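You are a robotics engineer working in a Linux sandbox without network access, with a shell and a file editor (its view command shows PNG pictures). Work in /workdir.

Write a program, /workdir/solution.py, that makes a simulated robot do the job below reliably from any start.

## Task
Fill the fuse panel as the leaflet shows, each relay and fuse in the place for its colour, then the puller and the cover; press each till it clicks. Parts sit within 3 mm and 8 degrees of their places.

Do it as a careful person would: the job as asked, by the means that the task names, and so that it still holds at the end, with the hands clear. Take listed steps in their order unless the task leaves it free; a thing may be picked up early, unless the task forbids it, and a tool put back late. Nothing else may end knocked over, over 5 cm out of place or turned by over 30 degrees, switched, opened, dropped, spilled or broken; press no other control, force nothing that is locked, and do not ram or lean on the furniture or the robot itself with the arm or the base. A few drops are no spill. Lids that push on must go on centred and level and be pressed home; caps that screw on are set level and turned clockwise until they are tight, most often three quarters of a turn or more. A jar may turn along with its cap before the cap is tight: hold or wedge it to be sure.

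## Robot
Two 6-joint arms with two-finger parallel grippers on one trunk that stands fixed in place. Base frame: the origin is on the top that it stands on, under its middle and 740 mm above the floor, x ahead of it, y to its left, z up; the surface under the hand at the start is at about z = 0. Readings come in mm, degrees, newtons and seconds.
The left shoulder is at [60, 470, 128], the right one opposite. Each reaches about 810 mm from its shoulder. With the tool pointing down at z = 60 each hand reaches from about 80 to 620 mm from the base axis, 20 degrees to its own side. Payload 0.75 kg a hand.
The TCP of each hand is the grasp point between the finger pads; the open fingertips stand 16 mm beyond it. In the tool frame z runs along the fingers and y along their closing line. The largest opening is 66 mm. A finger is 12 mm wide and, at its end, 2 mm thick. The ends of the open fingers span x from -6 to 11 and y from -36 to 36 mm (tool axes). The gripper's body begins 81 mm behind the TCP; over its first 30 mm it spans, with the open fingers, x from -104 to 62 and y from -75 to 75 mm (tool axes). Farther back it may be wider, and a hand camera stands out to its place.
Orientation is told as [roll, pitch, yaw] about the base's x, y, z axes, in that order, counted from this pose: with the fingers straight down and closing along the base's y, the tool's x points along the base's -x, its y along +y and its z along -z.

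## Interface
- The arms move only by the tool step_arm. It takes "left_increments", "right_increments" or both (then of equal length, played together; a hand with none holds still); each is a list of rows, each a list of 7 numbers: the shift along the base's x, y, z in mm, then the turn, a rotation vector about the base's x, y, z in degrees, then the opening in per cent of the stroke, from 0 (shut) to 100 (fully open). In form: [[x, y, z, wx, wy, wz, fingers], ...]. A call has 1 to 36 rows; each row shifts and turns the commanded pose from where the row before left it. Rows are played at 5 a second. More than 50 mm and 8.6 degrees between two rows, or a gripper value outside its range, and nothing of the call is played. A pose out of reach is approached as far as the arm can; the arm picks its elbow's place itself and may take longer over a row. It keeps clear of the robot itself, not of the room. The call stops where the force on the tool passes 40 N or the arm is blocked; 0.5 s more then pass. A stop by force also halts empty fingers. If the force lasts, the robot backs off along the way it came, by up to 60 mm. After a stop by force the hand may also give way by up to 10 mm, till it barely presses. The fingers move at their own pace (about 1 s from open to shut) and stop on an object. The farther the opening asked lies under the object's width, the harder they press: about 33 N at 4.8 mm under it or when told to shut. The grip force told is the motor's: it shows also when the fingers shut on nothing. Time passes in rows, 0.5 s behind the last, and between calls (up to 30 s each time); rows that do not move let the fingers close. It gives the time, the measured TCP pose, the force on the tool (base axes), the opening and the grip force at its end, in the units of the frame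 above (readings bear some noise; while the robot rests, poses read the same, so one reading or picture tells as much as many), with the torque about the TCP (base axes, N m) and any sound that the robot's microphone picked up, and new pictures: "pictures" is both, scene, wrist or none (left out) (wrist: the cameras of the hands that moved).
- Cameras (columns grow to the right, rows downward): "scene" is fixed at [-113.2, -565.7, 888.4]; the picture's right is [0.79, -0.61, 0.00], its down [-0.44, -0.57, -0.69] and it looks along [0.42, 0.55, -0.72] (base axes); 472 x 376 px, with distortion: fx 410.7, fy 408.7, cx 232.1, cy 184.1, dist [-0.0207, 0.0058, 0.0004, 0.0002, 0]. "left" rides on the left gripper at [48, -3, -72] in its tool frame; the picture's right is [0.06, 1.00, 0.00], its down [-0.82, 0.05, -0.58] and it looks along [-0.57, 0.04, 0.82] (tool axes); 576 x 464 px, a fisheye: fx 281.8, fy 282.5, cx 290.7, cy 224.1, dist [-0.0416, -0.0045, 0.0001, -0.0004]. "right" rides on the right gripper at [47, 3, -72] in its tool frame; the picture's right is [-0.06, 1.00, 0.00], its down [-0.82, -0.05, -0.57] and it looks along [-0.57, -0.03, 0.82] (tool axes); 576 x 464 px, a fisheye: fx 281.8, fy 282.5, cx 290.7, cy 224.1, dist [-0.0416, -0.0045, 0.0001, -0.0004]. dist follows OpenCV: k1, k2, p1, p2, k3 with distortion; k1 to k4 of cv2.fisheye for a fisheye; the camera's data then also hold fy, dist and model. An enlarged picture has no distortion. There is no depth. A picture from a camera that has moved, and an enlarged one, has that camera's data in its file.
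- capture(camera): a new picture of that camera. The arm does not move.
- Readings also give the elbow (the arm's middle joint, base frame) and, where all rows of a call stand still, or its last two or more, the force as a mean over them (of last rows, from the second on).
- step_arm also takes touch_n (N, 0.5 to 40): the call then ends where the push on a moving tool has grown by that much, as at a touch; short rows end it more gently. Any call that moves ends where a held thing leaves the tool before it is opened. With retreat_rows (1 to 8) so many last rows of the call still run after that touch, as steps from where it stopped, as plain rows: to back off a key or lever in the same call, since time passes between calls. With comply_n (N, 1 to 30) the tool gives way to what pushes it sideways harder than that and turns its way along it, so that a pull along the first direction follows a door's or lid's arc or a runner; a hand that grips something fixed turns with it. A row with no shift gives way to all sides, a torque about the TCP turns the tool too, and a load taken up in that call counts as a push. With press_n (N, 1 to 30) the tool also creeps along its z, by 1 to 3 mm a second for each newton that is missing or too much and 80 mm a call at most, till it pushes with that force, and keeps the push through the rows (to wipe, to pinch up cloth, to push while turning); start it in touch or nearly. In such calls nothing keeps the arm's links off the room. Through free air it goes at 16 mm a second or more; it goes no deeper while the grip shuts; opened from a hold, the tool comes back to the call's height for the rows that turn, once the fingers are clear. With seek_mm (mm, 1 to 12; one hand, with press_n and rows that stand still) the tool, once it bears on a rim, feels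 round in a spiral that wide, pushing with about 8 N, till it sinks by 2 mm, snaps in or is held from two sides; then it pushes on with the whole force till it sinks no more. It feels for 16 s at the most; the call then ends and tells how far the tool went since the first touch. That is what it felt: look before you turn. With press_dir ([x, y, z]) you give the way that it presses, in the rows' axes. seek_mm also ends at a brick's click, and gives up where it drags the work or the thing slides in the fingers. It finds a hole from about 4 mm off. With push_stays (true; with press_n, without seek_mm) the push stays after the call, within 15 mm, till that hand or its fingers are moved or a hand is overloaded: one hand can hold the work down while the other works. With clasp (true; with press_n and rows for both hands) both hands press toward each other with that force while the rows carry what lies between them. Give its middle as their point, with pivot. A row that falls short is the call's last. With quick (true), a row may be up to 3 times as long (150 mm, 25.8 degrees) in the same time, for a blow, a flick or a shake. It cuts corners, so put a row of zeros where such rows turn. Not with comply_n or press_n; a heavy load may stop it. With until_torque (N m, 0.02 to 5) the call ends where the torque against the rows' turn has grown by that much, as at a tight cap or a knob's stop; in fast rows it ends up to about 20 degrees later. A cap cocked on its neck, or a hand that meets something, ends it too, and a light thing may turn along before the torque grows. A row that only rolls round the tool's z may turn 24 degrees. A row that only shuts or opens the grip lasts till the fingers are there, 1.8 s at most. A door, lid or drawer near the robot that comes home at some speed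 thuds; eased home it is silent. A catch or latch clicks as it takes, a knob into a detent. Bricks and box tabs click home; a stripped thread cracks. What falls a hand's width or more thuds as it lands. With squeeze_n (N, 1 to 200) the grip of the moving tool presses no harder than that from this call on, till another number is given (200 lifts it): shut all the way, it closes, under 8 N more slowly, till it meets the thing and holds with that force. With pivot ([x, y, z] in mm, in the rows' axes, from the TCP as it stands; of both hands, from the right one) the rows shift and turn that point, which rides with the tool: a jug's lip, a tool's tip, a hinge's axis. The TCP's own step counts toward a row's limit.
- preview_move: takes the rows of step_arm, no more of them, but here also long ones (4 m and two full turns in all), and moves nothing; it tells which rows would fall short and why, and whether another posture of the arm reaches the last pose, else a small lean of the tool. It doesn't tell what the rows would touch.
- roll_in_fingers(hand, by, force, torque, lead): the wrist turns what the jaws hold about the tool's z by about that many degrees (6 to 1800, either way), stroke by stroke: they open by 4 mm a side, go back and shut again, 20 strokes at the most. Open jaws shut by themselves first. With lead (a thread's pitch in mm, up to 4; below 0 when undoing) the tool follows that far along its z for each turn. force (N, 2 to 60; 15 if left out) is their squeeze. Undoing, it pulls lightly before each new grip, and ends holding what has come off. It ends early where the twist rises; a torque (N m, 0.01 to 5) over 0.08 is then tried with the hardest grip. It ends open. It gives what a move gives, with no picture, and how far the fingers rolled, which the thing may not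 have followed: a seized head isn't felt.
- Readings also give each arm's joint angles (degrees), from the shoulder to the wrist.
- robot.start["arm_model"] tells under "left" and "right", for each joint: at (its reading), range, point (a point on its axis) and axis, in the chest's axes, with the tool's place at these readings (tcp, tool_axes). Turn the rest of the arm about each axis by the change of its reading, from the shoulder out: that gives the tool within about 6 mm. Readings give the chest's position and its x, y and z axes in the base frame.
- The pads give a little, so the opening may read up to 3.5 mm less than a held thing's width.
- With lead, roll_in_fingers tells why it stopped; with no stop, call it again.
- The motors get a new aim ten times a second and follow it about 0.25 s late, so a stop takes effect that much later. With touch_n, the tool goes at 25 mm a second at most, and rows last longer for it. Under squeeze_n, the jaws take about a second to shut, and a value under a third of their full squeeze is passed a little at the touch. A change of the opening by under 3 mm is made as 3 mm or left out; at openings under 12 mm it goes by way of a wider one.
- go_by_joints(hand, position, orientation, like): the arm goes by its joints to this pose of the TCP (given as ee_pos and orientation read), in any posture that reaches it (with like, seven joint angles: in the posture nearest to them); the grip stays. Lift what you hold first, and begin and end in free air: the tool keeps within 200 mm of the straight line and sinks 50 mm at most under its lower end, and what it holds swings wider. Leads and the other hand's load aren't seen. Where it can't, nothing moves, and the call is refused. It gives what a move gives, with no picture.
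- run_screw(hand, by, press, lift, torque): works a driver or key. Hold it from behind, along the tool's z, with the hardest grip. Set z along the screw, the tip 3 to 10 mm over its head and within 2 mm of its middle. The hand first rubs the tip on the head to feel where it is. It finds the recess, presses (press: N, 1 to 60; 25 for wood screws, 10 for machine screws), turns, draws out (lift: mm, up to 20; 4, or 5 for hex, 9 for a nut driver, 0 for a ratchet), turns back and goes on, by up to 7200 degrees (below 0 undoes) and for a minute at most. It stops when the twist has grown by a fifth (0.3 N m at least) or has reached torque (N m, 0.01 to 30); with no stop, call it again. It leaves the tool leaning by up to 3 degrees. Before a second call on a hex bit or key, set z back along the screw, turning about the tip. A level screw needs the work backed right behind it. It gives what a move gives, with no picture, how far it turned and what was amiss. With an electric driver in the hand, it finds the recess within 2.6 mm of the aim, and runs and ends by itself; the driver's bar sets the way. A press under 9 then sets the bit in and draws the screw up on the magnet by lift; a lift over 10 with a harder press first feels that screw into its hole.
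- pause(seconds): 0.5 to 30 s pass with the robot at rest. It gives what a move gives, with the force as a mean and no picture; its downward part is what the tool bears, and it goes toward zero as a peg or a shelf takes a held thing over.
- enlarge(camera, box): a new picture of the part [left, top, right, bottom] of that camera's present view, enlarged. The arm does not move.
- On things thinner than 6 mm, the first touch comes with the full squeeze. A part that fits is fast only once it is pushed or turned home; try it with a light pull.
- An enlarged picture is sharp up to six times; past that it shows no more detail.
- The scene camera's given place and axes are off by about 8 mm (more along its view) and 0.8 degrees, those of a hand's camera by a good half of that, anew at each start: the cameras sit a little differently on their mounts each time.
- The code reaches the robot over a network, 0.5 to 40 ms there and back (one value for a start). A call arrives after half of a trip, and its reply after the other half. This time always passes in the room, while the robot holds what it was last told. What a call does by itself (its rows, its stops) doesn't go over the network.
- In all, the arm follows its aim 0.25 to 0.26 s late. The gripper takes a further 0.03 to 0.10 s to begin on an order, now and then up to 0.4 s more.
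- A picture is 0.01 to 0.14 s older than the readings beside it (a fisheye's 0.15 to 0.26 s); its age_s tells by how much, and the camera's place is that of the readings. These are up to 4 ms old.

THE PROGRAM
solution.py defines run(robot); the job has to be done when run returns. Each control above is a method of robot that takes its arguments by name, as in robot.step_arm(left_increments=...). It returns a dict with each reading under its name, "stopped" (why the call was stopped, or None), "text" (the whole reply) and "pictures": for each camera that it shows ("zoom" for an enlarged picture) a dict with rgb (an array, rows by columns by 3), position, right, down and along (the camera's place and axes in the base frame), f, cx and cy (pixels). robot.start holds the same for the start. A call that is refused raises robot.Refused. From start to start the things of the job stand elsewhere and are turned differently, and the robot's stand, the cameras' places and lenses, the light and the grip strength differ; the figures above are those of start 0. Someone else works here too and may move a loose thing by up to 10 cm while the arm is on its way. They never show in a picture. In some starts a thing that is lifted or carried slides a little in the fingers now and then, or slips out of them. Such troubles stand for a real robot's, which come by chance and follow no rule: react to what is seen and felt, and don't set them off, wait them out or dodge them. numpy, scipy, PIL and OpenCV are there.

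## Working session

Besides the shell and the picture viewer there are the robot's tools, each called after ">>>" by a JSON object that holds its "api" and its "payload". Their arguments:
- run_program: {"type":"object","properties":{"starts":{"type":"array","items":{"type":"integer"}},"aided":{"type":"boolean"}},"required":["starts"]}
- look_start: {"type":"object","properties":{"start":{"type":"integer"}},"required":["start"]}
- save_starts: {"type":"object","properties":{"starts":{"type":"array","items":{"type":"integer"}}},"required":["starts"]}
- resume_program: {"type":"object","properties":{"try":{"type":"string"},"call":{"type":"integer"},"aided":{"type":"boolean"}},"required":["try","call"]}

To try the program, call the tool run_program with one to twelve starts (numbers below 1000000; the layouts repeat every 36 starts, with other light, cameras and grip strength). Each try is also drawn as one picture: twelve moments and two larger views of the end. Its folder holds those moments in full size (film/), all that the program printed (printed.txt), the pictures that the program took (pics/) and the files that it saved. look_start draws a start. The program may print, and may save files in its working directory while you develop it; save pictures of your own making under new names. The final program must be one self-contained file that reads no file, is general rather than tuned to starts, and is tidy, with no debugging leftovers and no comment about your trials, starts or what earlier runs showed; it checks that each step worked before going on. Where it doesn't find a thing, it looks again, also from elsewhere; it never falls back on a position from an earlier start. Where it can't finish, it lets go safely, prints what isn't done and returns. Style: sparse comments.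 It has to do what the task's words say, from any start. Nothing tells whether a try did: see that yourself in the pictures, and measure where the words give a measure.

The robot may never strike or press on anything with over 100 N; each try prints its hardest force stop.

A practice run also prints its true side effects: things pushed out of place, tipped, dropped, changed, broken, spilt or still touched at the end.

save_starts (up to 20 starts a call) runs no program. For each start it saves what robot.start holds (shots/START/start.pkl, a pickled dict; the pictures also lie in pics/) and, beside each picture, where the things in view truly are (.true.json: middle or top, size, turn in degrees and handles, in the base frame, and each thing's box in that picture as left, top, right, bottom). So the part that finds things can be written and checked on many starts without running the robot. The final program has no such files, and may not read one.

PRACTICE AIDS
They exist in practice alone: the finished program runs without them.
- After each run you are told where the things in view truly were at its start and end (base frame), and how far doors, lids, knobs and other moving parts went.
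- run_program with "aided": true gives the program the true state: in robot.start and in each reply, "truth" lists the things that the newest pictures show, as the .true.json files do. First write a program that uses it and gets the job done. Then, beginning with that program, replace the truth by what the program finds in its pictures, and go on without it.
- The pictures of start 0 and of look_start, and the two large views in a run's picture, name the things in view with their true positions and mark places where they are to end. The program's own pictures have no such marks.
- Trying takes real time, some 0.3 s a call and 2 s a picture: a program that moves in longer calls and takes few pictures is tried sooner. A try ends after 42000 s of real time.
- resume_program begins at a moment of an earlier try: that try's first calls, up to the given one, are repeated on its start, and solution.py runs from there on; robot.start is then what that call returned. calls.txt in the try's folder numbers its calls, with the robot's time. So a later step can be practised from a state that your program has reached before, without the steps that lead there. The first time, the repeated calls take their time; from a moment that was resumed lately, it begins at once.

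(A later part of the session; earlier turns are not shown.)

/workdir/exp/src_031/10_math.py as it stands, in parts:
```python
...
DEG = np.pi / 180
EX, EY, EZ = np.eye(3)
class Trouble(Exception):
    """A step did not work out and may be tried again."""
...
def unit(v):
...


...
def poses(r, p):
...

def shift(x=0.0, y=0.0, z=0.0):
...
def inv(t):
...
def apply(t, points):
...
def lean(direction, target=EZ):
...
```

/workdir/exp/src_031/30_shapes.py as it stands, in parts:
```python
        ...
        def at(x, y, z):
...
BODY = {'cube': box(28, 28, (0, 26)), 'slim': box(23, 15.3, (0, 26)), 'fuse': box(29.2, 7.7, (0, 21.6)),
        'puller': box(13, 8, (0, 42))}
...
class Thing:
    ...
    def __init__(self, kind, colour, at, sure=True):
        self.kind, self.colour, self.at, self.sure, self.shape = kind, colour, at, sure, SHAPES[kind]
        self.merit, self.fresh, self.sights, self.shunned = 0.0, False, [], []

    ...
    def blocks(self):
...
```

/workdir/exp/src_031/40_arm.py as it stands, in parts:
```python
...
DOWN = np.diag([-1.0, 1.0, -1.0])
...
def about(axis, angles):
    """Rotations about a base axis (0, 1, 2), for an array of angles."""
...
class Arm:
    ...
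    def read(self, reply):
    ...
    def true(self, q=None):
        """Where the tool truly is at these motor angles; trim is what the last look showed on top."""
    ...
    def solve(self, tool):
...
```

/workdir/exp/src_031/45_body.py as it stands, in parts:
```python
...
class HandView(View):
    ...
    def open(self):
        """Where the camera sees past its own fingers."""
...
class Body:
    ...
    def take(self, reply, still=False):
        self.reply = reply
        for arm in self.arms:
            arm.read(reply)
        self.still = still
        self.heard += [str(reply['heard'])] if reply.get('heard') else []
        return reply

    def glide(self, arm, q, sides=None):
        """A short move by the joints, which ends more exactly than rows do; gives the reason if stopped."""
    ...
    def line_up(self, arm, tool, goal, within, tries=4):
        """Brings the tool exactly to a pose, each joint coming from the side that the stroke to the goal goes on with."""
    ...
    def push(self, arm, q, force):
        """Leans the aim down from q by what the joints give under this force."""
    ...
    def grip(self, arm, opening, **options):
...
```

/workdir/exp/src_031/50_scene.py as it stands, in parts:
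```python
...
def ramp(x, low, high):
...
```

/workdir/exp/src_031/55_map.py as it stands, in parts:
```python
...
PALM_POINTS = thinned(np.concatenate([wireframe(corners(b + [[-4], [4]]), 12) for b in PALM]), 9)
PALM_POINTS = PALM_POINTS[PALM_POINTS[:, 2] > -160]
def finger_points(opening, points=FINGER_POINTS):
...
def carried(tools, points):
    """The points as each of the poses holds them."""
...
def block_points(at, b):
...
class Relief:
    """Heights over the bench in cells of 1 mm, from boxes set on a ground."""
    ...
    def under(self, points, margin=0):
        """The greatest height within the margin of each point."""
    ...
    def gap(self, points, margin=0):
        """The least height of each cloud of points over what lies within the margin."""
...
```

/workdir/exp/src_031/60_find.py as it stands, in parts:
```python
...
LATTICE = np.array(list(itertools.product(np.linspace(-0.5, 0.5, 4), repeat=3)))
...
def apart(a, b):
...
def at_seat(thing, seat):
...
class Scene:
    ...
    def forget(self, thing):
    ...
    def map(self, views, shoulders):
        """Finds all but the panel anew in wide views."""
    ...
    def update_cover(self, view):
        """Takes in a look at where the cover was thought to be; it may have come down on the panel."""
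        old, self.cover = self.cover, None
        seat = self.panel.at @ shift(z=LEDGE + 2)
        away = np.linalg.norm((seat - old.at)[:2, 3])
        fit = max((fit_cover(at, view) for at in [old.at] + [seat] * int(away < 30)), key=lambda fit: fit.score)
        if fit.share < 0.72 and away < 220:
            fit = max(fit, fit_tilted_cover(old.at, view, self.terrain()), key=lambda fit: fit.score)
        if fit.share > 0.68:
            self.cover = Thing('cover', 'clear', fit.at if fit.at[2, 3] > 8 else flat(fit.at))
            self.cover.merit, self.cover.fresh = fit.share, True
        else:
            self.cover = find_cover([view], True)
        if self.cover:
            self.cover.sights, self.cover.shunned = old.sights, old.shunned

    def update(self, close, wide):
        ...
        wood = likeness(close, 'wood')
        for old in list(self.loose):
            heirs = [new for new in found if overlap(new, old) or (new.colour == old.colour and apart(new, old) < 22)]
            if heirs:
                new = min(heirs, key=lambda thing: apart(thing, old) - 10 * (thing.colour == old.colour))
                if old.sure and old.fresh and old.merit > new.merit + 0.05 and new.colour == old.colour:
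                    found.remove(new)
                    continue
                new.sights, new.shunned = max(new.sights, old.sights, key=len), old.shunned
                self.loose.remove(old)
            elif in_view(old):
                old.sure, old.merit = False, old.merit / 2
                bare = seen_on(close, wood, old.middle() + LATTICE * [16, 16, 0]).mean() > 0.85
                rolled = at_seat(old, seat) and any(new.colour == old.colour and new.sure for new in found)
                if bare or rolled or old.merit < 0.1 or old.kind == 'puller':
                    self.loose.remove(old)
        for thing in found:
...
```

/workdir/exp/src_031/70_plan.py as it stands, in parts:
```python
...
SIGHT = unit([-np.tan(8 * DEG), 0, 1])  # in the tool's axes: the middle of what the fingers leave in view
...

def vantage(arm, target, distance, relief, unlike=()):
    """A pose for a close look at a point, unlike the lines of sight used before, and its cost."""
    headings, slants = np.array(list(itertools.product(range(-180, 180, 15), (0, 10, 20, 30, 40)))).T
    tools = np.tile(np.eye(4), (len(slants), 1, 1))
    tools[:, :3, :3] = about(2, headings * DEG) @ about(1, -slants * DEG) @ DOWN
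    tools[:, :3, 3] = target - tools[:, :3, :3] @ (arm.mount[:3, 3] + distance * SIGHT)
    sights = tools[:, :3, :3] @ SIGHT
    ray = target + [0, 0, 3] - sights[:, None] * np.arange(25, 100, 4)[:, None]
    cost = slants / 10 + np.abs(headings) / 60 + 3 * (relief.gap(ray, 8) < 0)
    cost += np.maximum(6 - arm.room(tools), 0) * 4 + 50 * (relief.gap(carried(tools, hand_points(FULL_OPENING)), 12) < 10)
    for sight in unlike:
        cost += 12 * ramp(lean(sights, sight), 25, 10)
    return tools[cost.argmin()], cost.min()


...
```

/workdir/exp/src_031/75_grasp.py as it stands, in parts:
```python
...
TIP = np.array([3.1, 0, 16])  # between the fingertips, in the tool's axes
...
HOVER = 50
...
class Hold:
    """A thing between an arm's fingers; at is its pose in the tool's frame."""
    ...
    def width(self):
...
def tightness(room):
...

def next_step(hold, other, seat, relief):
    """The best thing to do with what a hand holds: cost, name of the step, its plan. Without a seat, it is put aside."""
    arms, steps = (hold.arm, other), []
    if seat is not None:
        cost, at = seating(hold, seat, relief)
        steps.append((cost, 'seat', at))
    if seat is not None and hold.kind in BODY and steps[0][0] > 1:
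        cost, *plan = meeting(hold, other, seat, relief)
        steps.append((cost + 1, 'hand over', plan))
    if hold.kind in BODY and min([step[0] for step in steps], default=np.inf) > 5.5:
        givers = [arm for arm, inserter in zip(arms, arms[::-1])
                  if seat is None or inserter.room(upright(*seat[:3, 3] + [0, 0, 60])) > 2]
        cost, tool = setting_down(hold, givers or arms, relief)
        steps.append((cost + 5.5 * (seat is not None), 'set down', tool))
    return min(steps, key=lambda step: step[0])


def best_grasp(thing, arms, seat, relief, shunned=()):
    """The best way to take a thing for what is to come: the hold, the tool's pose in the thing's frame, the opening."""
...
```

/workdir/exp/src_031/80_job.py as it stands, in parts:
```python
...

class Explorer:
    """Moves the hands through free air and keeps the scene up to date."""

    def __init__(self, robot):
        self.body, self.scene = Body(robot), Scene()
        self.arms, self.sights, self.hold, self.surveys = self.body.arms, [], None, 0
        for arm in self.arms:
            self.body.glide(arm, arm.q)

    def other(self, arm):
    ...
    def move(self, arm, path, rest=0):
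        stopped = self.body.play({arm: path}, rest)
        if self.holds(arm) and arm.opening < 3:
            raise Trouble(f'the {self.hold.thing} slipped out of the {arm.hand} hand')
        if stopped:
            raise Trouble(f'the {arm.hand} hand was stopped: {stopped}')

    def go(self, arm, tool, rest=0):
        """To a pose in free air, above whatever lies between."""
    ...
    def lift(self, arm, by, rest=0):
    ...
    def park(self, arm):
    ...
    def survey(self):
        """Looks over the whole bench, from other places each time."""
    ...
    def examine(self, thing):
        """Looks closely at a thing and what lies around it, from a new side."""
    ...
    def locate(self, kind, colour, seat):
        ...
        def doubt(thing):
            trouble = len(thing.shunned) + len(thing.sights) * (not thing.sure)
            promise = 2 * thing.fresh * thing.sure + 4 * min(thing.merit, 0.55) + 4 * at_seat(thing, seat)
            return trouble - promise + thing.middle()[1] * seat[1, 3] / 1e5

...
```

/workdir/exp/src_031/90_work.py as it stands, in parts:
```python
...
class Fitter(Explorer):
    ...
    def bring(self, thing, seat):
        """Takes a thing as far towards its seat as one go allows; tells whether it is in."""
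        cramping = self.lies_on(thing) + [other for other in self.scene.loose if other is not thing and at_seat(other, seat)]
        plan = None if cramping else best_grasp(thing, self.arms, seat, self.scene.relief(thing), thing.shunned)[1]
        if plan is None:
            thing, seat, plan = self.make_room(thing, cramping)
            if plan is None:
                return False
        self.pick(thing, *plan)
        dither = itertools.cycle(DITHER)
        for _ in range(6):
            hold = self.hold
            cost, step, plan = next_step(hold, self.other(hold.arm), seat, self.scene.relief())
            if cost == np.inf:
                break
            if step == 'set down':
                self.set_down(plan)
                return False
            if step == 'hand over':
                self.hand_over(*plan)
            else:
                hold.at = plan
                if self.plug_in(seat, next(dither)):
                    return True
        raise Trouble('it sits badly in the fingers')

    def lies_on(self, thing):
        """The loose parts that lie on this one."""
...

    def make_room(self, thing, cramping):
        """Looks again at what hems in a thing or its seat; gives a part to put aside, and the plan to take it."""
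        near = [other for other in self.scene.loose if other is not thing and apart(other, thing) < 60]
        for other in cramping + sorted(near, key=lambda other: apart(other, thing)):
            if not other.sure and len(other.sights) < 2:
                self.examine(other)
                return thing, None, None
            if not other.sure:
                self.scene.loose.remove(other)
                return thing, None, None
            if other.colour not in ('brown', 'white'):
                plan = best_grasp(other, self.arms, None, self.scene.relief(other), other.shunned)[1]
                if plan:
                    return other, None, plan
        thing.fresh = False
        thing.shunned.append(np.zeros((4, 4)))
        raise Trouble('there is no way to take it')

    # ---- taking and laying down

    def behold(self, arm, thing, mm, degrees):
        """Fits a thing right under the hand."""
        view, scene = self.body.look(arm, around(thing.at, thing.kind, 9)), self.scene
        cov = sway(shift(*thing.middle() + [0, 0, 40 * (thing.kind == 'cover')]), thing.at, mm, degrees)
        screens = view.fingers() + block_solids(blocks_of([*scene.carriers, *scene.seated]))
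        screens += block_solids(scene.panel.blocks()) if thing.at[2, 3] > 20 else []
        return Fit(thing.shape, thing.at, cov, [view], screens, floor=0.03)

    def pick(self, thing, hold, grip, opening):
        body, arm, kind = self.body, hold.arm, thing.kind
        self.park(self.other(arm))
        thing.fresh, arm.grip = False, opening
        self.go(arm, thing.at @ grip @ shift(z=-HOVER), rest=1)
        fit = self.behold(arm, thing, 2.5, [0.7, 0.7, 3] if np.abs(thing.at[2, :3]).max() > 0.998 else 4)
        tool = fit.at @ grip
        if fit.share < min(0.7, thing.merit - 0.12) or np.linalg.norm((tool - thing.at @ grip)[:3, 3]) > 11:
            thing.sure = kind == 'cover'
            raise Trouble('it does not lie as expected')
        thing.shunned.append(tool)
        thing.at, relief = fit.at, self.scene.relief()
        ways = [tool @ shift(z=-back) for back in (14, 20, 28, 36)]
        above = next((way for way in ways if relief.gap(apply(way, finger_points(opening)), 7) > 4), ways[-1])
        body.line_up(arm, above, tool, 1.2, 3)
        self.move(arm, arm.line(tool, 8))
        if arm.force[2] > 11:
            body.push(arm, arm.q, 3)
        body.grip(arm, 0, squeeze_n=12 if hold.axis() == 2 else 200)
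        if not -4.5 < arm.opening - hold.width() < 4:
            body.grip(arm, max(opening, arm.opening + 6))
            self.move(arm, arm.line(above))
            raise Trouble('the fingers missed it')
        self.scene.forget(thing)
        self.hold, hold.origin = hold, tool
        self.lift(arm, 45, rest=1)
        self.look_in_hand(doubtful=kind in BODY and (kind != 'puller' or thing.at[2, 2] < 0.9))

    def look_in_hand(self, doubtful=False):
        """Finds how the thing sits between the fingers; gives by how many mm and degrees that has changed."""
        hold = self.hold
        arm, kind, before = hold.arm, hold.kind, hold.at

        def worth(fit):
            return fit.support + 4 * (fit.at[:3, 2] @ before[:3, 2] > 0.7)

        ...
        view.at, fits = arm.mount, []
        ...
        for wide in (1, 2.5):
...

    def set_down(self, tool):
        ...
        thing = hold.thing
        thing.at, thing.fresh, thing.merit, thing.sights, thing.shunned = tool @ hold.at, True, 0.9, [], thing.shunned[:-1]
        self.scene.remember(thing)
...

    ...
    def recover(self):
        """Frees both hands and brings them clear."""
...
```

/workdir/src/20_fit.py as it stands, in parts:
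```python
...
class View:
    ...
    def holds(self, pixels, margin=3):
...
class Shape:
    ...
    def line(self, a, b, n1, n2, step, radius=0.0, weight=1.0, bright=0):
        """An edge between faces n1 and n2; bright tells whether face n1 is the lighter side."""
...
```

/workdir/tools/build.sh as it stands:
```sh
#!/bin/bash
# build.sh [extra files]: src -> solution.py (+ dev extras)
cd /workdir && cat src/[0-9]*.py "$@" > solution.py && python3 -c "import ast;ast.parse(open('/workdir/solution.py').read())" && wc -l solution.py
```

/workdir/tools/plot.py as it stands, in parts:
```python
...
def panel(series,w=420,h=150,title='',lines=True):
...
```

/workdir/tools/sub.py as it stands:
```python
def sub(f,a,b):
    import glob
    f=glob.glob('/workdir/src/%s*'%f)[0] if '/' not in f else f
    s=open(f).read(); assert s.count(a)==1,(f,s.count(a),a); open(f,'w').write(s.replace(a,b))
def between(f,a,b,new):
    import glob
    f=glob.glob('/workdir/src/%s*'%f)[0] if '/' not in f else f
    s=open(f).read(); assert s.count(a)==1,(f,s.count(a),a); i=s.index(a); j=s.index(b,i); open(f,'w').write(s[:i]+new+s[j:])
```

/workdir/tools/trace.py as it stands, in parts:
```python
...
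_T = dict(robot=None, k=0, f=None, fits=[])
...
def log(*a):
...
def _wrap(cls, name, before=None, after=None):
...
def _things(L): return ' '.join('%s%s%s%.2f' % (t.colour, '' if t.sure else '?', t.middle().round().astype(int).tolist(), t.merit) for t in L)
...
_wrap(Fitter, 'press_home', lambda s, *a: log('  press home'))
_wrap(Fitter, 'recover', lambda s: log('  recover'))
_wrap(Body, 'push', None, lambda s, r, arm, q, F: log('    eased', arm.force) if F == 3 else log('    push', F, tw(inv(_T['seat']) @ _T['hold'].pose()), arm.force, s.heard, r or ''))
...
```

```bash
cd /workdir && cat > /tmp/ed.py <<'E'
exec(open('/workdir/tools/sub.py').read())
sub('70','''def vantage(arm, target, distance, relief, unlike=()):
    """A pose for a close look at a point, unlike the lines of sight used before, and its cost."""
    headings, slants = np.array(list(itertools.product(range(-180, 180, 15), (0, 10, 20, 30, 40)))).T
    tools = np.tile(np.eye(4), (len(slants), 1, 1))
    tools[:, :3, :3] = about(2, headings * DEG) @ about(1, -slants * DEG) @ DOWN
    tools[:, :3, 3] = target - tools[:, :3, :3] @ (arm.mount[:3, 3] + distance * SIGHT)
    sights = tools[:, :3, :3] @ SIGHT
''','''def aimed(point, target, slants):
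    """Tool poses that bring a point of the tool's frame to a target, with their headings and slants."""
    headings, slants = np.array(list(itertools.product(range(-180, 180, 15), slants))).T
    r = about(2, headings * DEG) @ about(1, -slants * DEG) @ DOWN
    return poses(r, target - r @ point), headings, slants


def vantage(arm, target, distance, relief, unlike=()):
    """A pose for a close look at a point, unlike the lines of sight used before, and its cost."""
    tools, headings, slants = aimed(arm.mount[:3, 3] + distance * SIGHT, target, (0, 10, 20, 30, 40))
    sights = tools[:, :3, :3] @ SIGHT
''')
sub('75','''def next_step(hold''','''def dragging(thing, arms, relief):
    """How a fingertip on its top can slide a part into the open: the arm, the tool's pose, and the shift."""
    middle, best = thing.middle(), (np.inf, None)
    points = np.concatenate([apply(thing.at, b.mean(0) + 0.85 * LATTICE * (b[1] - b[0])) for b in thing.shape.boxes])
    ways = np.concatenate([length * about(2, np.arange(0, 360, 15) * DEG)[:, 0] for length in (20, 32, 46, 64, 90)])
    swept = points + np.linspace(0, 1, 19)[:, None, None] * ways[:, None, None]
    cost = (np.linalg.norm(ways, axis=1) / 30 + 60 * (relief.under(swept) > swept[..., 2] + 1).mean((1, 2))
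            + sum(price * (relief.under(middle + ways, margin) > 0) for margin, price in ((14, 3), (21, 2), (27, 1), (35, 1))))
    top = np.r_[middle[:2], Relief(thing.blocks()).under(middle)]
    tools, headings, slants = aimed(TIP, top, (0, -15, 15, -30, 30))
    for arm, k in itertools.product(arms, np.argsort(cost)[:12]):
        path = np.array([shift(*s * ways[k]) @ tools for s in (0, 0.25, 0.5, 0.75, 1)])
        room = np.minimum(arm.room(path).min(0), arm.room(shift(z=HOVER) @ tools))
        gaps = [relief.gap(carried(path, cloud), margin).min(0) for cloud, margin in ((finger_points(0), 2), (PALM_POINTS, 6))]
        total = cost[k] + tightness(room) + np.abs(slants) / 15 + np.abs(headings) / 200
        total = np.where((gaps[0] > 1) & (gaps[1] > 8), total, np.inf)
        if total.min() < best[0]:
            best = total.min(), (arm, tools[total.argmin()], ways[k])
    return best[1]


def next_step(hold''')
sub('90','''    def look_in_hand(self''','''    def drag(self, thing, arm, tool, way):
        """Slides a part by a light touch on its top."""
        body = self.body
        self.park(self.other(arm))
        thing.fresh, arm.grip = False, 36
        self.go(arm, shift(z=HOVER) @ tool, rest=1)
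        before = thing.middle()
        self.sharpen(arm, thing, tool)
        tool = shift(*thing.middle() - before) @ tool
        body.grip(arm, 0)
        body.line_up(arm, shift(z=14) @ tool, tool, 1.2, 3)
        self.move(arm, arm.line(tool, 8))
        length, drop = np.linalg.norm(way), max(block_points(thing.at, BODY[thing.kind])[:, 2].min(), 0)
        for s in np.arange(0, length + 40, 6) / length:
            q = arm.solve(shift(*s * way - min(s, 1) * drop * EZ) @ tool)
            stopped = body.push(arm, q, 5)
            moved = (arm.true() - tool)[:3, 3]
            if stopped or moved @ way > length ** 2:
                break
        body.push(arm, arm.q, 0)
        self.lift(arm, 40)
        thing.at, thing.sure, thing.sights = shift(*moved) @ thing.at, False, []

    def look_in_hand(self''')
between('90','''    def pick(self''','''        ways = [tool''','''    def sharpen(self, arm, thing, tool):
        """Corrects a thing's pose by a look from right above the tool's goal, which it gives corrected too."""
        fit = self.behold(arm, thing, 2.5, [0.7, 0.7, 3] if np.abs(thing.at[2, :3]).max() > 0.998 else 4)
        goal = fit.at @ inv(thing.at) @ tool
        if fit.share < min(0.7, thing.merit - 0.12) or np.linalg.norm((goal - tool)[:3, 3]) > 11:
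            thing.sure = thing.kind == 'cover'
            raise Trouble('it does not lie as expected')
        thing.at = fit.at
        return goal

    def pick(self, thing, hold, grip, opening):
        body, arm, kind = self.body, hold.arm, thing.kind
        self.park(self.other(arm))
        thing.fresh, arm.grip = False, opening
        self.go(arm, thing.at @ grip @ shift(z=-HOVER), rest=1)
        tool = self.sharpen(arm, thing, thing.at @ grip)
        thing.shunned.append(tool)
        relief = self.scene.relief()
''')
sub('/workdir/tools/trace.py',"_wrap(Fitter, 'recover'","""def _drag(s, t, a, tool, way): _T['seat'] = np.eye(4); _T['hold'] = Hold(a, t, shift(*TIP)); log('  drag', _things([t]), a.hand, 'tilt %.0f' % lean(tool[:3, 2], -EZ), way)
_wrap(Fitter, 'drag', _drag)
_wrap(Fitter, 'recover'""")
E
python3 /tmp/ed.py; cat > exp/e41.py <<'E'

def _run(robot):
    f = Fitter(robot); f.survey(); S = f.scene
    for near in [(277, 107), (408, -35), (196, 18), (202, -80), (404, 115)] if S.panel.at[1, 3] < 0 and S.cover.at[0, 3] > 300 else [(268, 123), (304, 127), (175, 77), (399, -49)]:
        try:
            get = lambda p: min(S.loose, key=lambda t: np.linalg.norm(t.middle()[:2] - p))
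            f.examine(get(near)); t = get(near); t0 = _time.time()
            plan = dragging(t, f.arms, S.relief(t)); log('planned', _time.time() - t0)
            f.drag(t, *plan); log('expected', t.middle()); f.examine(t)
        except Trouble as e: log('TROUBLE', e); f.recover()
E
tools/build.sh tools/rec.py tools/trace.py exp/e41.py
```

```text
2406 solution.py
```

>>> {"api": "run_program", "payload": {"starts": [82,84]}}

```text
start 82: the program ran to its end; ended at 180 s after 148 calls; force stops 0; side effects: none; picture: runs/032_start82/film.png
truly, at the start (base frame, mm): cube relay middle [202.0, -80.0, 14.0], turned 72.0 degrees; cube relay middle [466.0, -68.0, 14.0], turned 61.0 degrees; cube relay middle [433.0, -243.0, 14.0], turned 129.0 degrees; slim relay middle [196.0, 18.0, 8.0], turned -129.0 degrees; slim relay middle [204.0, -147.0, 8.0], turned -67.0 degrees; maxi fuse middle [472.0, 242.0, 4.0], turned -41.0 degrees; maxi fuse middle [404.0, 115.0, 4.0], turned 9.0 degrees; maxi fuse middle [439.0, -153.0, 4.0], turned -158.0 degrees; maxi fuse middle [121.0, 63.0, 4.0], turned -169.0 degrees; maxi fuse middle [405.0, -30.0, 4.0], turned 98.0 degrees; maxi fuse middle [270.0, 103.0, 12.0], turned -158.0 degrees; maxi fuse middle [202.0, 245.0, 4.0], turned -77.0 degrees; maxi fuse middle [466.0, 88.0, 4.0], turned 52.0 degrees; fuse puller middle [275.0, -307.0, 25.0], turned -112.0 degrees; panel cover middle [363.0, 425.0, 38.0], turned 179.0 degrees; spare fuse middle [325.0, 168.0, 21.0], turned -90.0 degrees
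truly, at the end (base frame, mm): cube relay middle [183.0, -68.0, 14.0], turned 72.0 degrees; cube relay middle [466.0, -68.0, 14.0], turned 61.0 degrees; cube relay middle [433.0, -243.0, 14.0], turned 129.0 degrees; slim relay middle [170.0, 8.0, 8.0], turned -129.0 degrees; slim relay middle [204.0, -147.0, 8.0], turned -67.0 degrees; maxi fuse middle [472.0, 242.0, 4.0], turned -41.0 degrees; maxi fuse middle [425.0, 107.0, 4.0], turned 9.0 degrees; maxi fuse middle [439.0, -153.0, 4.0], turned -158.0 degrees; maxi fuse middle [121.0, 63.0, 4.0], turned -169.0 degrees; maxi fuse middle [416.0, -16.0, 4.0], turned 99.0 degrees; maxi fuse middle [269.0, 104.0, 12.0], turned 144.0 degrees; maxi fuse middle [202.0, 245.0, 4.0], turned -77.0 degrees; maxi fuse middle [466.0, 88.0, 4.0], turned 52.0 degrees; fuse puller middle [275.0, -307.0, 25.0], turned -112.0 degrees; panel cover middle [363.0, 425.0, 38.0], turned 179.0 degrees; spare fuse middle [325.0, 168.0, 21.0], turned -90.0 degrees

start 84: the program ran to its end; ended at 127 s after 102 calls; force stops 0; side effects: none; picture: runs/032_start84/film.png
truly, at the start (base frame, mm): cube relay middle [467.0, -66.0, 14.0], turned 124.0 degrees; cube relay middle [420.0, -160.0, 14.0], turned -90.0 degrees; cube relay middle [139.0, -22.0, 14.0], turned 132.0 degrees; slim relay middle [175.0, 77.0, 8.0], turned -45.0 degrees; slim relay middle [125.0, -95.0, 8.0], turned 70.0 degrees; maxi fuse middle [399.0, -49.0, 4.0], turned 173.0 degrees; maxi fuse middle [260.0, 128.0, 7.0], turned 90.0 degrees; maxi fuse middle [422.0, 68.0, 4.0], turned 119.0 degrees; maxi fuse middle [497.0, 326.0, 4.0], turned 104.0 degrees; maxi fuse middle [469.0, 150.0, 4.0], turned 47.0 degrees; maxi fuse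 middle [66.0, 102.0, 4.0], turned -136.0 degrees; maxi fuse middle [306.0, 129.0, 4.0], turned -6.0 degrees; maxi fuse middle [219.0, -53.0, 4.0], turned 99.0 degrees; fuse puller middle [317.0, -264.0, 25.0], turned -75.0 degrees; panel cover middle [256.0, 390.0, 38.0], turned -113.0 degrees; spare fuse middle [325.0, 168.0, 21.0], turned -90.0 degrees
truly, at the end (base frame, mm): cube relay middle [467.0, -66.0, 14.0], turned 124.0 degrees; cube relay middle [420.0, -160.0, 14.0], turned -90.0 degrees; cube relay middle [139.0, -22.0, 14.0], turned 132.0 degrees; slim relay middle [151.0, 70.0, 8.0], turned -46.0 degrees; slim relay middle [125.0, -95.0, 8.0], turned 70.0 degrees; maxi fuse middle [422.0, -45.0, 4.0], turned 173.0 degrees; maxi fuse middle [260.0, 128.0, 7.0], turned 90.0 degrees; maxi fuse middle [422.0, 68.0, 4.0], turned 119.0 degrees; maxi fuse middle [497.0, 326.0, 4.0], turned 104.0 degrees; maxi fuse middle [469.0, 150.0, 4.0], turned 47.0 degrees; maxi fuse middle [66.0, 102.0, 4.0], turned -136.0 degrees; maxi fuse middle [330.0, 128.0, 4.0], turned -7.0 degrees; maxi fuse middle [219.0, -53.0, 4.0], turned 99.0 degrees; panel cover middle [256.0, 390.0, 38.0], turned -113.0 degrees; leaflet middle [611.0, -13.0, 133.0], turned -91.0 degrees; fuse carrier middle [325.0, 200.0, 8.0], turned -90.0 degrees
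```

```bash
cd /workdir; for s in 82 84; do echo == $s; grep -vE "line_up|fit sight|survey" runs/032_start$s/trace.txt | cut -c1-140 | head -34; done
```

```text
== 82
[34]   examine yellow?[279, 113, 9]0.95
[37]     seen yellow[277, 106, 10]0.84
[37] planned 0.26235413551330566
[37]   drag yellow[277, 106, 10]0.84 left tilt 0 [-64.  -0.   0.]
[39]     fit behold left 0.84 n144 [ 0.6  0.7  0.8 -0.2  0.3  0.3]
[40]     grip left 0.0 0.0 25.8 [ 1.9 -1.9  2.6]
[44]     push 5 [278.1 107.3  15.9  -0.3 179.6   0.2] [-0.1  2.1  5.8] [] 
[45]     push 5 [278.2 107.4  15.6  -0.7 179.4  -0.1] [ 4.5 -3.6  9.4] [] 
[46]     push 5 [278.  107.5  15.6  -0.7 179.2  -0.8] [ 8.4 -4.9  7.3] [] 
[47]     push 5 [276.6 107.9  15.8  -1.7 178.9  -1.4] [10.4 -5.1  6.7] [] 
[48]     push 5 [272.6 108.4  15.9  -1.7 178.8  -1.2] [ 9.6 -5.   7.6] [] 
[49]     push 5 [266.7 108.8  15.6  -1.8 178.8  -1.2] [ 9.6 -4.5  8.4] [] 
[50]     push 5 [260.7 108.7  15.5  -2.  178.6  -1.4] [ 8.9 -2.9  8.2] [] 
[51]     push 5 [236.2 107.1   9.7   0.8 179.8   0.1] [ 1.2 -2.7  2.7] [] 
[52]     push 5 [231.2 107.7   7.3   0.5 180.    0.5] [ 2.4 -3.5  1. ] [] 
[53]     push 5 [ 225.6  108.4    4.5   -0.5 -179.9   -1. ] [ 2.9 -4.  -0.1] [] 
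[54]     push 5 [ 218.8  109.4    0.9   -0.3 -179.8   -1.5] [ 3.1 -5.7 -1. ] [] 
[55]     push 5 [ 212.5  110.1    1.    -0.5 -179.8   -1.6] [ 3.5 -8.2 -2.6] [] 
[56]     push 0 [213.4 110.    0.9   0.8 179.9   1.6] [ 3.1 -3.9 -0.5] [] 
[57] expected [212.6 109.8  -2.9]
[57]   examine yellow?[213, 110, -3]0.84
[60]     seen yellow?[278, 107, 11]0.30
[60]   examine red?[409, -34, 5]1.06
[64]     seen yellow?[278, 107, 11]0.30 grey[466, -72, 14]0.94 red[409, -34, 4]0.78
[64] planned 0.23315858840942383
[64]   drag red[409, -34, 4]0.78 right tilt 0 [10.  17.3  0. ]
[66]     fit behold right 0.80 n127 [-1.  -0.3  0.3 -0.1  0.2  0. ]
[67]     grip right 0.0 0.0 26.0 [-5.  -6.9  0.1]
[75]     push 5 [ 407.8  -34.     9.  -109.6 -142.6   -0.2] [-7.1 -9.3  3.8] [] 
[76]     push 5 [ 410.7  -29.9    9.3 -109.5 -142.5    0.4] [ -8.9 -11.1   5. ] [] 
[77]     push 5 [ 414.   -25.4    9.2 -109.5 -142.4    0.2] [ -8.3 -11.4   6.4] [] 
[78]     push 5 [ 417.   -21.6    9.1 -109.6 -142.7    0.3] [ -8.7 -11.9   5.2] [] 
[79]     push 5 [ 420.   -17.2    9.5 -109.6 -142.7    0.2] [ -9.1 -13.    4.9] [] 
[80]     push 0 [ 420.1  -17.     9.5 -109.6 -142.7    0.2] [ 8.8 10.4  3. ] [] 
== 84
[34]   examine yellow?[270, 126, 5]1.05
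[37]     seen orange[304, 127, 4]0.99 yellow[269, 122, 4]0.88
[37] planned 0.2678818702697754
[37]   drag yellow[269, 122, 4]0.88 left tilt 0 [-61.8  16.6   0. ]
[39]     fit behold left 0.70 n130 [-0.6  2.5 -0.3 -0.2  0.4  0.1]
[39] TROUBLE it does not lie as expected
[39]   recover
[41]   examine orange[304, 127, 4]0.99
[44]     seen orange[304, 127, 4]0.99 yellow[268, 123, 4]0.83
[44] planned 0.2502434253692627
[44]   drag orange[304, 127, 4]0.99 left tilt 0 [20. -0.  0.]
[46]     fit behold left 0.82 n154 [ 0.5  0.4 -0.1  0.5 -0.1 -0.1]
[47]     grip left 0.0 0.0 26.0 [ 0.2 -0.5  1.6]
[51]     push 5 [ 303.6  127.1    8.9    0.  -179.9    0.1] [-1.4  1.6  3.6] [] 
[52]     push 5 [ 304.1  126.8    8.9   -0.3 -179.6   -0.2] [-5.9  5.5  6. ] [] 
[53]     push 5 [ 310.8  126.2    8.9   -0.3 -179.6   -0.2] [-5.8  5.   5.4] [] 
[54]     push 5 [ 316.2  126.6    9.    -0.3 -179.7   -0.2] [-5.1  4.4  5.4] [] 
[55]     push 5 [ 322.2  125.9    8.8   -0.1 -179.7   -0.2] [-5.6  4.9  5.6] [] 
[56]     push 5 [ 327.5  125.7    8.8   -0.3 -179.7   -0. ] [-6.   3.7  5.3] [] 
[57]     push 0 [ 327.7  125.8    8.9   -0.5 -179.7   -0. ] [ 0.8 -1.1  1.8] [] 
[58] expected [327.6 125.7   4.9]
[58]   examine orange?[328, 126, 5]0.99
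[61]     seen yellow[268, 123, 4]0.83 orange[327, 125, 4]0.95
[61]   examine purple?[175, 81, 11]0.92
[64]     seen yellow[268, 123, 4]0.83 orange[327, 125, 4]0.95 purple[174, 77, 8]0.91
[64] planned 0.22383618354797363
[64]   drag purple[174, 77, 8]0.91 left tilt 0 [-19.3  -5.2   0. ]
[66]     fit behold left 0.84 n172 [-0.5 -0.3  0.2  0.1  0.3 -0.9]
[67]     grip left 0.0 0.0 25.8 [ 0.4 -0.9  2.6]
[71]     push 5 [173.5  77.   16.3  -0.5 179.7  -0. ] [-1.3  3.   4.6] [] 
[72]     push 5 [173.4  77.   16.3  -0.8 179.6  -0. ] [1.  1.3 5.8] [] 
[73]     push 5 [166.7  74.8  16.4  -0.2 179.6  -0.2] [ 1.4 -0.9  4.4] [] 
[74]     push 5 [161.1  73.2  16.4  -0.2 179.6  -0.2] [1.8 1.1 5.1] [] 
[75]     push 5 [154.8  71.7  16.4  -0.2 179.7  -0.2] [2.5 2.1 5.3] [] 
```

```bash
cd /workdir && cat > /tmp/ed.py <<'E'
exec(open('/workdir/tools/sub.py').read())
between('75','''def dragging(thing''','''    top = np.r_[middle''','''def dragging(thing, arms, relief, shunned):
    """How a fingertip on its top can slide a part into the open: the arm, the tool's pose, and the shift."""
    middle, best = thing.middle(), (20, None)
    points = np.concatenate([apply(thing.at, b.mean(0) + 0.85 * LATTICE * (b[1] - b[0])) for b in thing.shape.boxes])
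    ways = np.concatenate([length * about(2, np.arange(0, 360, 15) * DEG)[:, 0] for length in (20, 32, 46, 64, 90)])
    swept = points + np.linspace(0, 1, 25)[:, None, None] * ways[:, None, None]
    hits = (relief.under(swept) > swept[..., 2] + 1).sum(2)
    cost = np.linalg.norm(ways, axis=1) / 30 + 4 * np.sqrt(hits.max(1) - hits[:, 0])
    cost += sum(price * (relief.under(middle + ways, margin) > 0) for margin, price in ((14, 3), (21, 2), (27, 1), (35, 1)))
    cost += sum(5 * ramp(lean(unit(ways), unit(way)), 50, 15) for way in shunned)
''')
sub('30','''self.merit, self.fresh, self.sights, self.shunned = 0.0, False, [], []''','''self.merit, self.fresh, self.sights = 0.0, False, []''')
sub('60','''self.cover.sights, self.cover.shunned = old.sights, old.shunned''','''self.cover.sights = old.sights''')
sub('60','''new.sights, new.shunned = max(new.sights, old.sights, key=len), old.shunned''','''new.sights = max(new.sights, old.sights, key=len)''')
sub('80','''class Explorer:''','''class Tries(list):
    """What has been tried in vain, by the place at which the thing lay."""

    def add(self, thing, what):
        self.append((thing.middle(), what))

    def at(self, thing):
        return [what for place, what in self if np.linalg.norm(place - thing.middle()) < 15]


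class Explorer:''')
sub('80','''        for arm in self.arms:
            self.body.glide(arm, arm.q)
''','''        self.grasps, self.drags = Tries(), Tries()
        for arm in self.arms:
            self.body.glide(arm, arm.q)
''')
sub('80','''trouble = len(thing.shunned) +''','''trouble = len(self.grasps.at(thing)) +''')
sub('80','''        if self.holds(arm) and arm.opening < 3:''','''        if self.holds(arm) and arm.opening < max(3, self.hold.width() - 8):''')
between('90','''        cramping = self.lies_on(thing)''','''        dither = itertools''','''        cramping = self.lies_on(thing) + [other for other in self.scene.loose if other is not thing and at_seat(other, seat)]
        if cramping:
            self.make_room(thing, cramping)
            return False
        plan = best_grasp(thing, self.arms, seat, self.scene.relief(thing), self.grasps.at(thing))[1]
        if len(self.grasps.at(thing)) >= 2 * (1 + len(self.drags.at(thing))) and self.drag(thing):
            return False
        if plan is None:
            self.make_room(thing, [])
            return False
        self.pick(thing, *plan)
        return self.deliver(seat)

    def deliver(self, seat):
        """Brings what is held into its seat, or puts it down; tells whether it is in."""
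''')
between('90','''    def make_room(self''','''    # ---- taking and''','''    def make_room(self, thing, cramping):
        """Looks again at what hems in a thing or its seat, and moves one thing out of the way."""
        near = [other for other in self.scene.loose if other is not thing and apart(other, thing) < 60]
        for other in cramping + sorted(near, key=lambda other: apart(other, thing)):
            if not other.sure:
                return self.examine(other) if len(other.sights) < 2 else self.scene.forget(other)
            if other.colour not in ('brown', 'white'):
                plan = best_grasp(other, self.arms, None, self.scene.relief(other), self.grasps.at(other))[1]
                if plan:
                    self.pick(other, *plan)
                    return self.deliver(None)
        if not any(map(self.drag, cramping + [thing])):
            thing.fresh = False
            self.grasps.add(thing, np.zeros((4, 4)))
            raise Trouble('there is no way to take it')

''')
sub('90','''        thing.shunned.append(tool)
''','''        self.grasps.add(thing, tool)
''')
sub('90','''thing.at[2, 2] < 0.9))

''','''thing.at[2, 2] < 0.9))
        self.grasps.pop()

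''')
between('90','''    def drag(self''','''        body.grip(arm, 0)
        body.line_up(arm, shift(z=14) @ tool, tool, 1.2, 3)''','''    def drag(self, thing):
        """Slides a lying part into the open by a light touch on its top; tells whether there was a way to."""
        lying = thing.kind in BODY and thing.at[2, 2] < 0.9
        plan = lying and dragging(thing, self.arms, self.scene.relief(thing), self.drags.at(thing))
        if not plan:
            return False
        body, (arm, tool, way), before = self.body, plan, thing.middle()
        self.park(self.other(arm))
        thing.fresh, arm.grip = False, 44
        self.go(arm, shift(z=HOVER) @ tool, rest=1)
        self.sharpen(arm, thing, tool)
        tool = shift(*thing.middle() - before) @ tool
        self.drags.add(thing, way)
''')
sub('90','''shift(*moved) @ thing.at, False, []
''','''shift(*moved * [1, 1, 0] - drop * EZ) @ thing.at, False, []
        return True
''')
sub('90','''        thing.at, thing.fresh, thing.merit, thing.sights, thing.shunned = tool @ hold.at, True, 0.9, [], thing.shunned[:-1]''','''        thing.at, thing.fresh, thing.merit, thing.sights = tool @ hold.at, True, 0.9, []''')
sub('90','''        hold = self.hold
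        for arm in self.arms:
            if not self.holds(arm) and lean''','''        hold = self.hold
        if hold:
            self.body.grip(hold.arm, 0)
        for arm in self.arms:
            if not self.holds(arm) and lean''')
between('/workdir/tools/trace.py',"def _drag(s","_wrap(Fitter, 'recover'","""_dr = dragging
def dragging(t, *a):
    r = _dr(t, *a); log('  drag', _things([t]), r and (r[0].hand, 'tilt %.0f' % lean(r[1][:3, 2], -EZ), r[2]))
    if r: _T['seat'] = np.eye(4); _T['hold'] = Hold(r[0], t, shift(*TIP))
    return r
""")
E
python3 /tmp/ed.py; grep -n shunned src/*; cat > exp/e41.py <<'E'

def _run(robot):
    f = Fitter(robot); f.survey(); S = f.scene
    for k in range(3):
        try:
            get = lambda p: min((t for t in S.loose if t.colour == 'yellow'), key=lambda t: np.linalg.norm(t.middle()[:2] - p))
            near = (277, 107); f.examine(get(near)); t = get(near)
            f.drag(t); log('expected', t.middle()); f.examine(t)
        except Trouble as e: log('TROUBLE', e); f.recover()
E
tools/build.sh tools/rec.py tools/trace.py exp/e41.py
```

```text
src/75_grasp.py:178:def dragging(thing, arms, relief, shunned):
src/75_grasp.py:187:    cost += sum(5 * ramp(lean(unit(ways), unit(way)), 50, 15) for way in shunned)
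src/75_grasp.py:218:def best_grasp(thing, arms, seat, relief, shunned=()):
src/75_grasp.py:224:    for tried in shunned:
2435 solution.py
```

>>> {"api": "run_program", "payload": {"starts": [82]}}

```text
start 82: the program ran to its end; ended at 124 s after 102 calls; force stops 0; side effects: none; picture: runs/033_start82/film.png
truly, at the start (base frame, mm): cube relay middle [202.0, -80.0, 14.0], turned 72.0 degrees; cube relay middle [466.0, -68.0, 14.0], turned 61.0 degrees; cube relay middle [433.0, -243.0, 14.0], turned 129.0 degrees; slim relay middle [196.0, 18.0, 8.0], turned -129.0 degrees; slim relay middle [204.0, -147.0, 8.0], turned -67.0 degrees; maxi fuse middle [472.0, 242.0, 4.0], turned -41.0 degrees; maxi fuse middle [404.0, 115.0, 4.0], turned 9.0 degrees; maxi fuse middle [439.0, -153.0, 4.0], turned -158.0 degrees; maxi fuse middle [121.0, 63.0, 4.0], turned -169.0 degrees; maxi fuse middle [405.0, -30.0, 4.0], turned 98.0 degrees; maxi fuse middle [270.0, 103.0, 12.0], turned -158.0 degrees; maxi fuse middle [202.0, 245.0, 4.0], turned -77.0 degrees; maxi fuse middle [466.0, 88.0, 4.0], turned 52.0 degrees; fuse puller middle [275.0, -307.0, 25.0], turned -112.0 degrees; panel cover middle [363.0, 425.0, 38.0], turned 179.0 degrees; spare fuse middle [325.0, 168.0, 21.0], turned -90.0 degrees
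truly, at the end (base frame, mm): cube relay middle [202.0, -80.0, 14.0], turned 72.0 degrees; cube relay middle [466.0, -68.0, 14.0], turned 61.0 degrees; cube relay middle [433.0, -243.0, 14.0], turned 129.0 degrees; slim relay middle [196.0, 18.0, 8.0], turned -129.0 degrees; slim relay middle [204.0, -147.0, 8.0], turned -67.0 degrees; maxi fuse middle [472.0, 242.0, 4.0], turned -41.0 degrees; maxi fuse middle [404.0, 115.0, 4.0], turned 9.0 degrees; maxi fuse middle [439.0, -153.0, 4.0], turned -158.0 degrees; maxi fuse middle [121.0, 63.0, 4.0], turned -169.0 degrees; maxi fuse middle [405.0, -30.0, 4.0], turned 98.0 degrees; maxi fuse middle [273.0, 106.0, 11.0], turned 175.0 degrees; maxi fuse middle [202.0, 245.0, 4.0], turned -77.0 degrees; maxi fuse middle [466.0, 88.0, 4.0], turned 52.0 degrees; fuse puller middle [275.0, -307.0, 25.0], turned -112.0 degrees; panel cover middle [363.0, 425.0, 38.0], turned 179.0 degrees; spare fuse middle [325.0, 168.0, 21.0], turned -90.0 degrees
```

```bash
cd /workdir && grep -vE "line_up|fit sight|survey|grip" runs/033_start82/trace.txt | cut -c1-140 | head -50
```

```text
[34]   examine yellow?[279, 111, 9]0.95
[37]     seen yellow[278, 106, 10]0.84
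[37]   drag yellow[278, 106, 10]0.84 ('left', 'tilt 0', array([22.6, 22.6,  0. ]))
[39]     fit behold left 0.84 n144 [ 0.3  0.4  1.  -0.2  0.2  0.3]
[44]     push 5 [278.9 106.7  15.9  -0.3 179.9  -0.4] [-1.6  2.8  5.6] [] 
[45]     push 5 [279.  106.8  15.9   0.  179.9  -0.4] [-0.5 -1.9  7.6] [] 
[46]     push 5 [ 279.1  106.9   15.6   -0.7 -179.9    0.9] [-1.  -4.9 10.5] [] 
[47]     push 5 [ 279.2  106.9   15.8   -1.6 -179.8    1.3] [-3.8 -5.5 10.9] [] 
[48]     push 5 [ 279.4  106.7   15.7   -2.2 -179.6    1.8] [-4.2 -7.4 12.5] [] 
[49]     push 5 [ 279.6  106.8   15.7   -2.8 -179.7    2.6] [-5.2 -8.8 14.1] [] 
[50]     push 5 [ 279.8  107.    15.7   -3.6 -179.6    2.9] [ -7.1 -10.9  12.6] [] 
[51]     push 5 [ 279.5  111.1   15.6   -4.5 -179.3    2.9] [-10.4 -10.4  13.3] [] 
[52]     push 5 [ 279.6  111.6   15.5   -5.3 -179.1    3. ] [-11.5  -9.7  14.2] [] 
[53]     push 5 [ 279.1  113.6   15.2   -6.1 -178.8    2.9] [-14.6 -10.5  14.7] [] 
[54]     push 5 [ 278.8  115.5   15.1   -6.7 -178.5    3.1] [-15.7  -9.9  16.1] [] 
[55]     push 5 [ 279.   117.2   15.1   -7.5 -178.2    3.1] [-17.1 -12.3  13.9] [] 
[56]     push 0 [ 278.8  118.1   14.9   -7.5 -178.2    3.1] [ 2.3 -4.6  0.3] [] 
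[57] expected [279.5 117.5   4. ]
[57]   examine yellow?[279, 118, 4]0.84
[60]     seen yellow[281, 109, 10]0.85
[60]   examine yellow[281, 109, 10]0.85
[63]     seen yellow[281, 109, 10]0.84 yellow[401, 115, 4]0.83 brown?[326, 169, 28]0.08
[63]   drag yellow[281, 109, 10]0.84 ('left', 'tilt 0', array([-5.2, 19.3,  0. ]))
[65]     fit behold left 0.96 n163 [-1.2  1.5 -0.6 -0.9  0.6  0.7]
[70]     push 5 [ 281.6  106.1   17.5    0.1 -180.    -0. ] [ 1.3 -1.5  7.5] [] 
[71]     push 5 [281.5 106.2  17.5  -0.1 179.6  -1.1] [ 3.4 -7.7  8.4] [] 
[72]     push 5 [280.5 109.   17.1  -0.1 179.3  -2.1] [  4.9 -11.3   7.3] [] 
[73]     push 5 [278.7 114.1  16.4   0.1 179.2  -2.4] [  4.9 -11.4   8.3] [] 
[74]     push 5 [276.8 120.1  15.4   0.2 179.2  -2.4] [ 4.2 -9.8  7.8] [] 
[75]     push 5 [274.6 126.   14.7   0.3 179.2  -2.4] [  3.8 -10.5   8.5] [] 
[76]     push 5 [ 270.3  142.3    4.2    0.3 -179.4   -1.1] [ 2.8 -4.9 -0.5] [] 
[77]     push 0 [ 270.2  142.4    4.1    0.3 -179.4   -1.1] [ 1.3 -1.6 -0.8] [] 
[78] expected [270.5 142.1   5.2]
[78]   examine yellow?[270, 142, 5]0.84
[81]     seen yellow[401, 115, 4]0.83 brown?[326, 169, 28]0.08 yellow?[281, 108, 10]0.72
[81]   examine yellow?[281, 108, 10]0.72
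[84]     seen yellow[401, 115, 4]0.83 brown?[326, 169, 28]0.08 yellow[281, 109, 10]0.83
[84]   drag yellow[281, 109, 10]0.83 ('left', 'tilt 0', array([20., -0.,  0.]))
[86]     fit behold left 0.88 n157 [ 0.4  0.4  0.7  0.  -0.  -0.3]
[91]     push 5 [281.8 110.2  15.9  -0.1 179.8  -0. ] [0.3 1.8 6.2] [] 
[92]     push 5 [282.  110.2  15.9   0.2 179.8  -0. ] [-5.4  5.8 10.4] [] 
[93]     push 5 [ 282.3  109.9   15.7   -1.1 -179.7   -0.5] [-10.9  10.1  14.1] [] 
[94]     push 5 [ 282.7  109.4   15.6   -1.8 -179.3   -0.8] [-15.4  16.   20.8] [] 
[95]     push 5 [296.1  97.8  15.8   1.  179.5  -2.7] [-3.4 -2.5  9. ] [] 
[96]     push 5 [300.2  99.3  13.2   1.  179.6  -2.1] [-5.5  0.6  8. ] [] 
[97]     push 5 [303.4 100.4  10.6   1.5 179.8  -1.5] [-7.1  0.6  5.3] [] 
[98]     push 0 [305.  100.5  10.4   1.5 179.8  -1.6] [ 2.2 -2.8 -0.3] [] 
[99] expected [303.4 100.6   3.9]
[99]   examine yellow?[303, 101, 4]0.83
[102]     seen yellow[401, 115, 4]0.83 brown?[326, 169, 28]0.08 yellow[281, 109, 11]0.77
```

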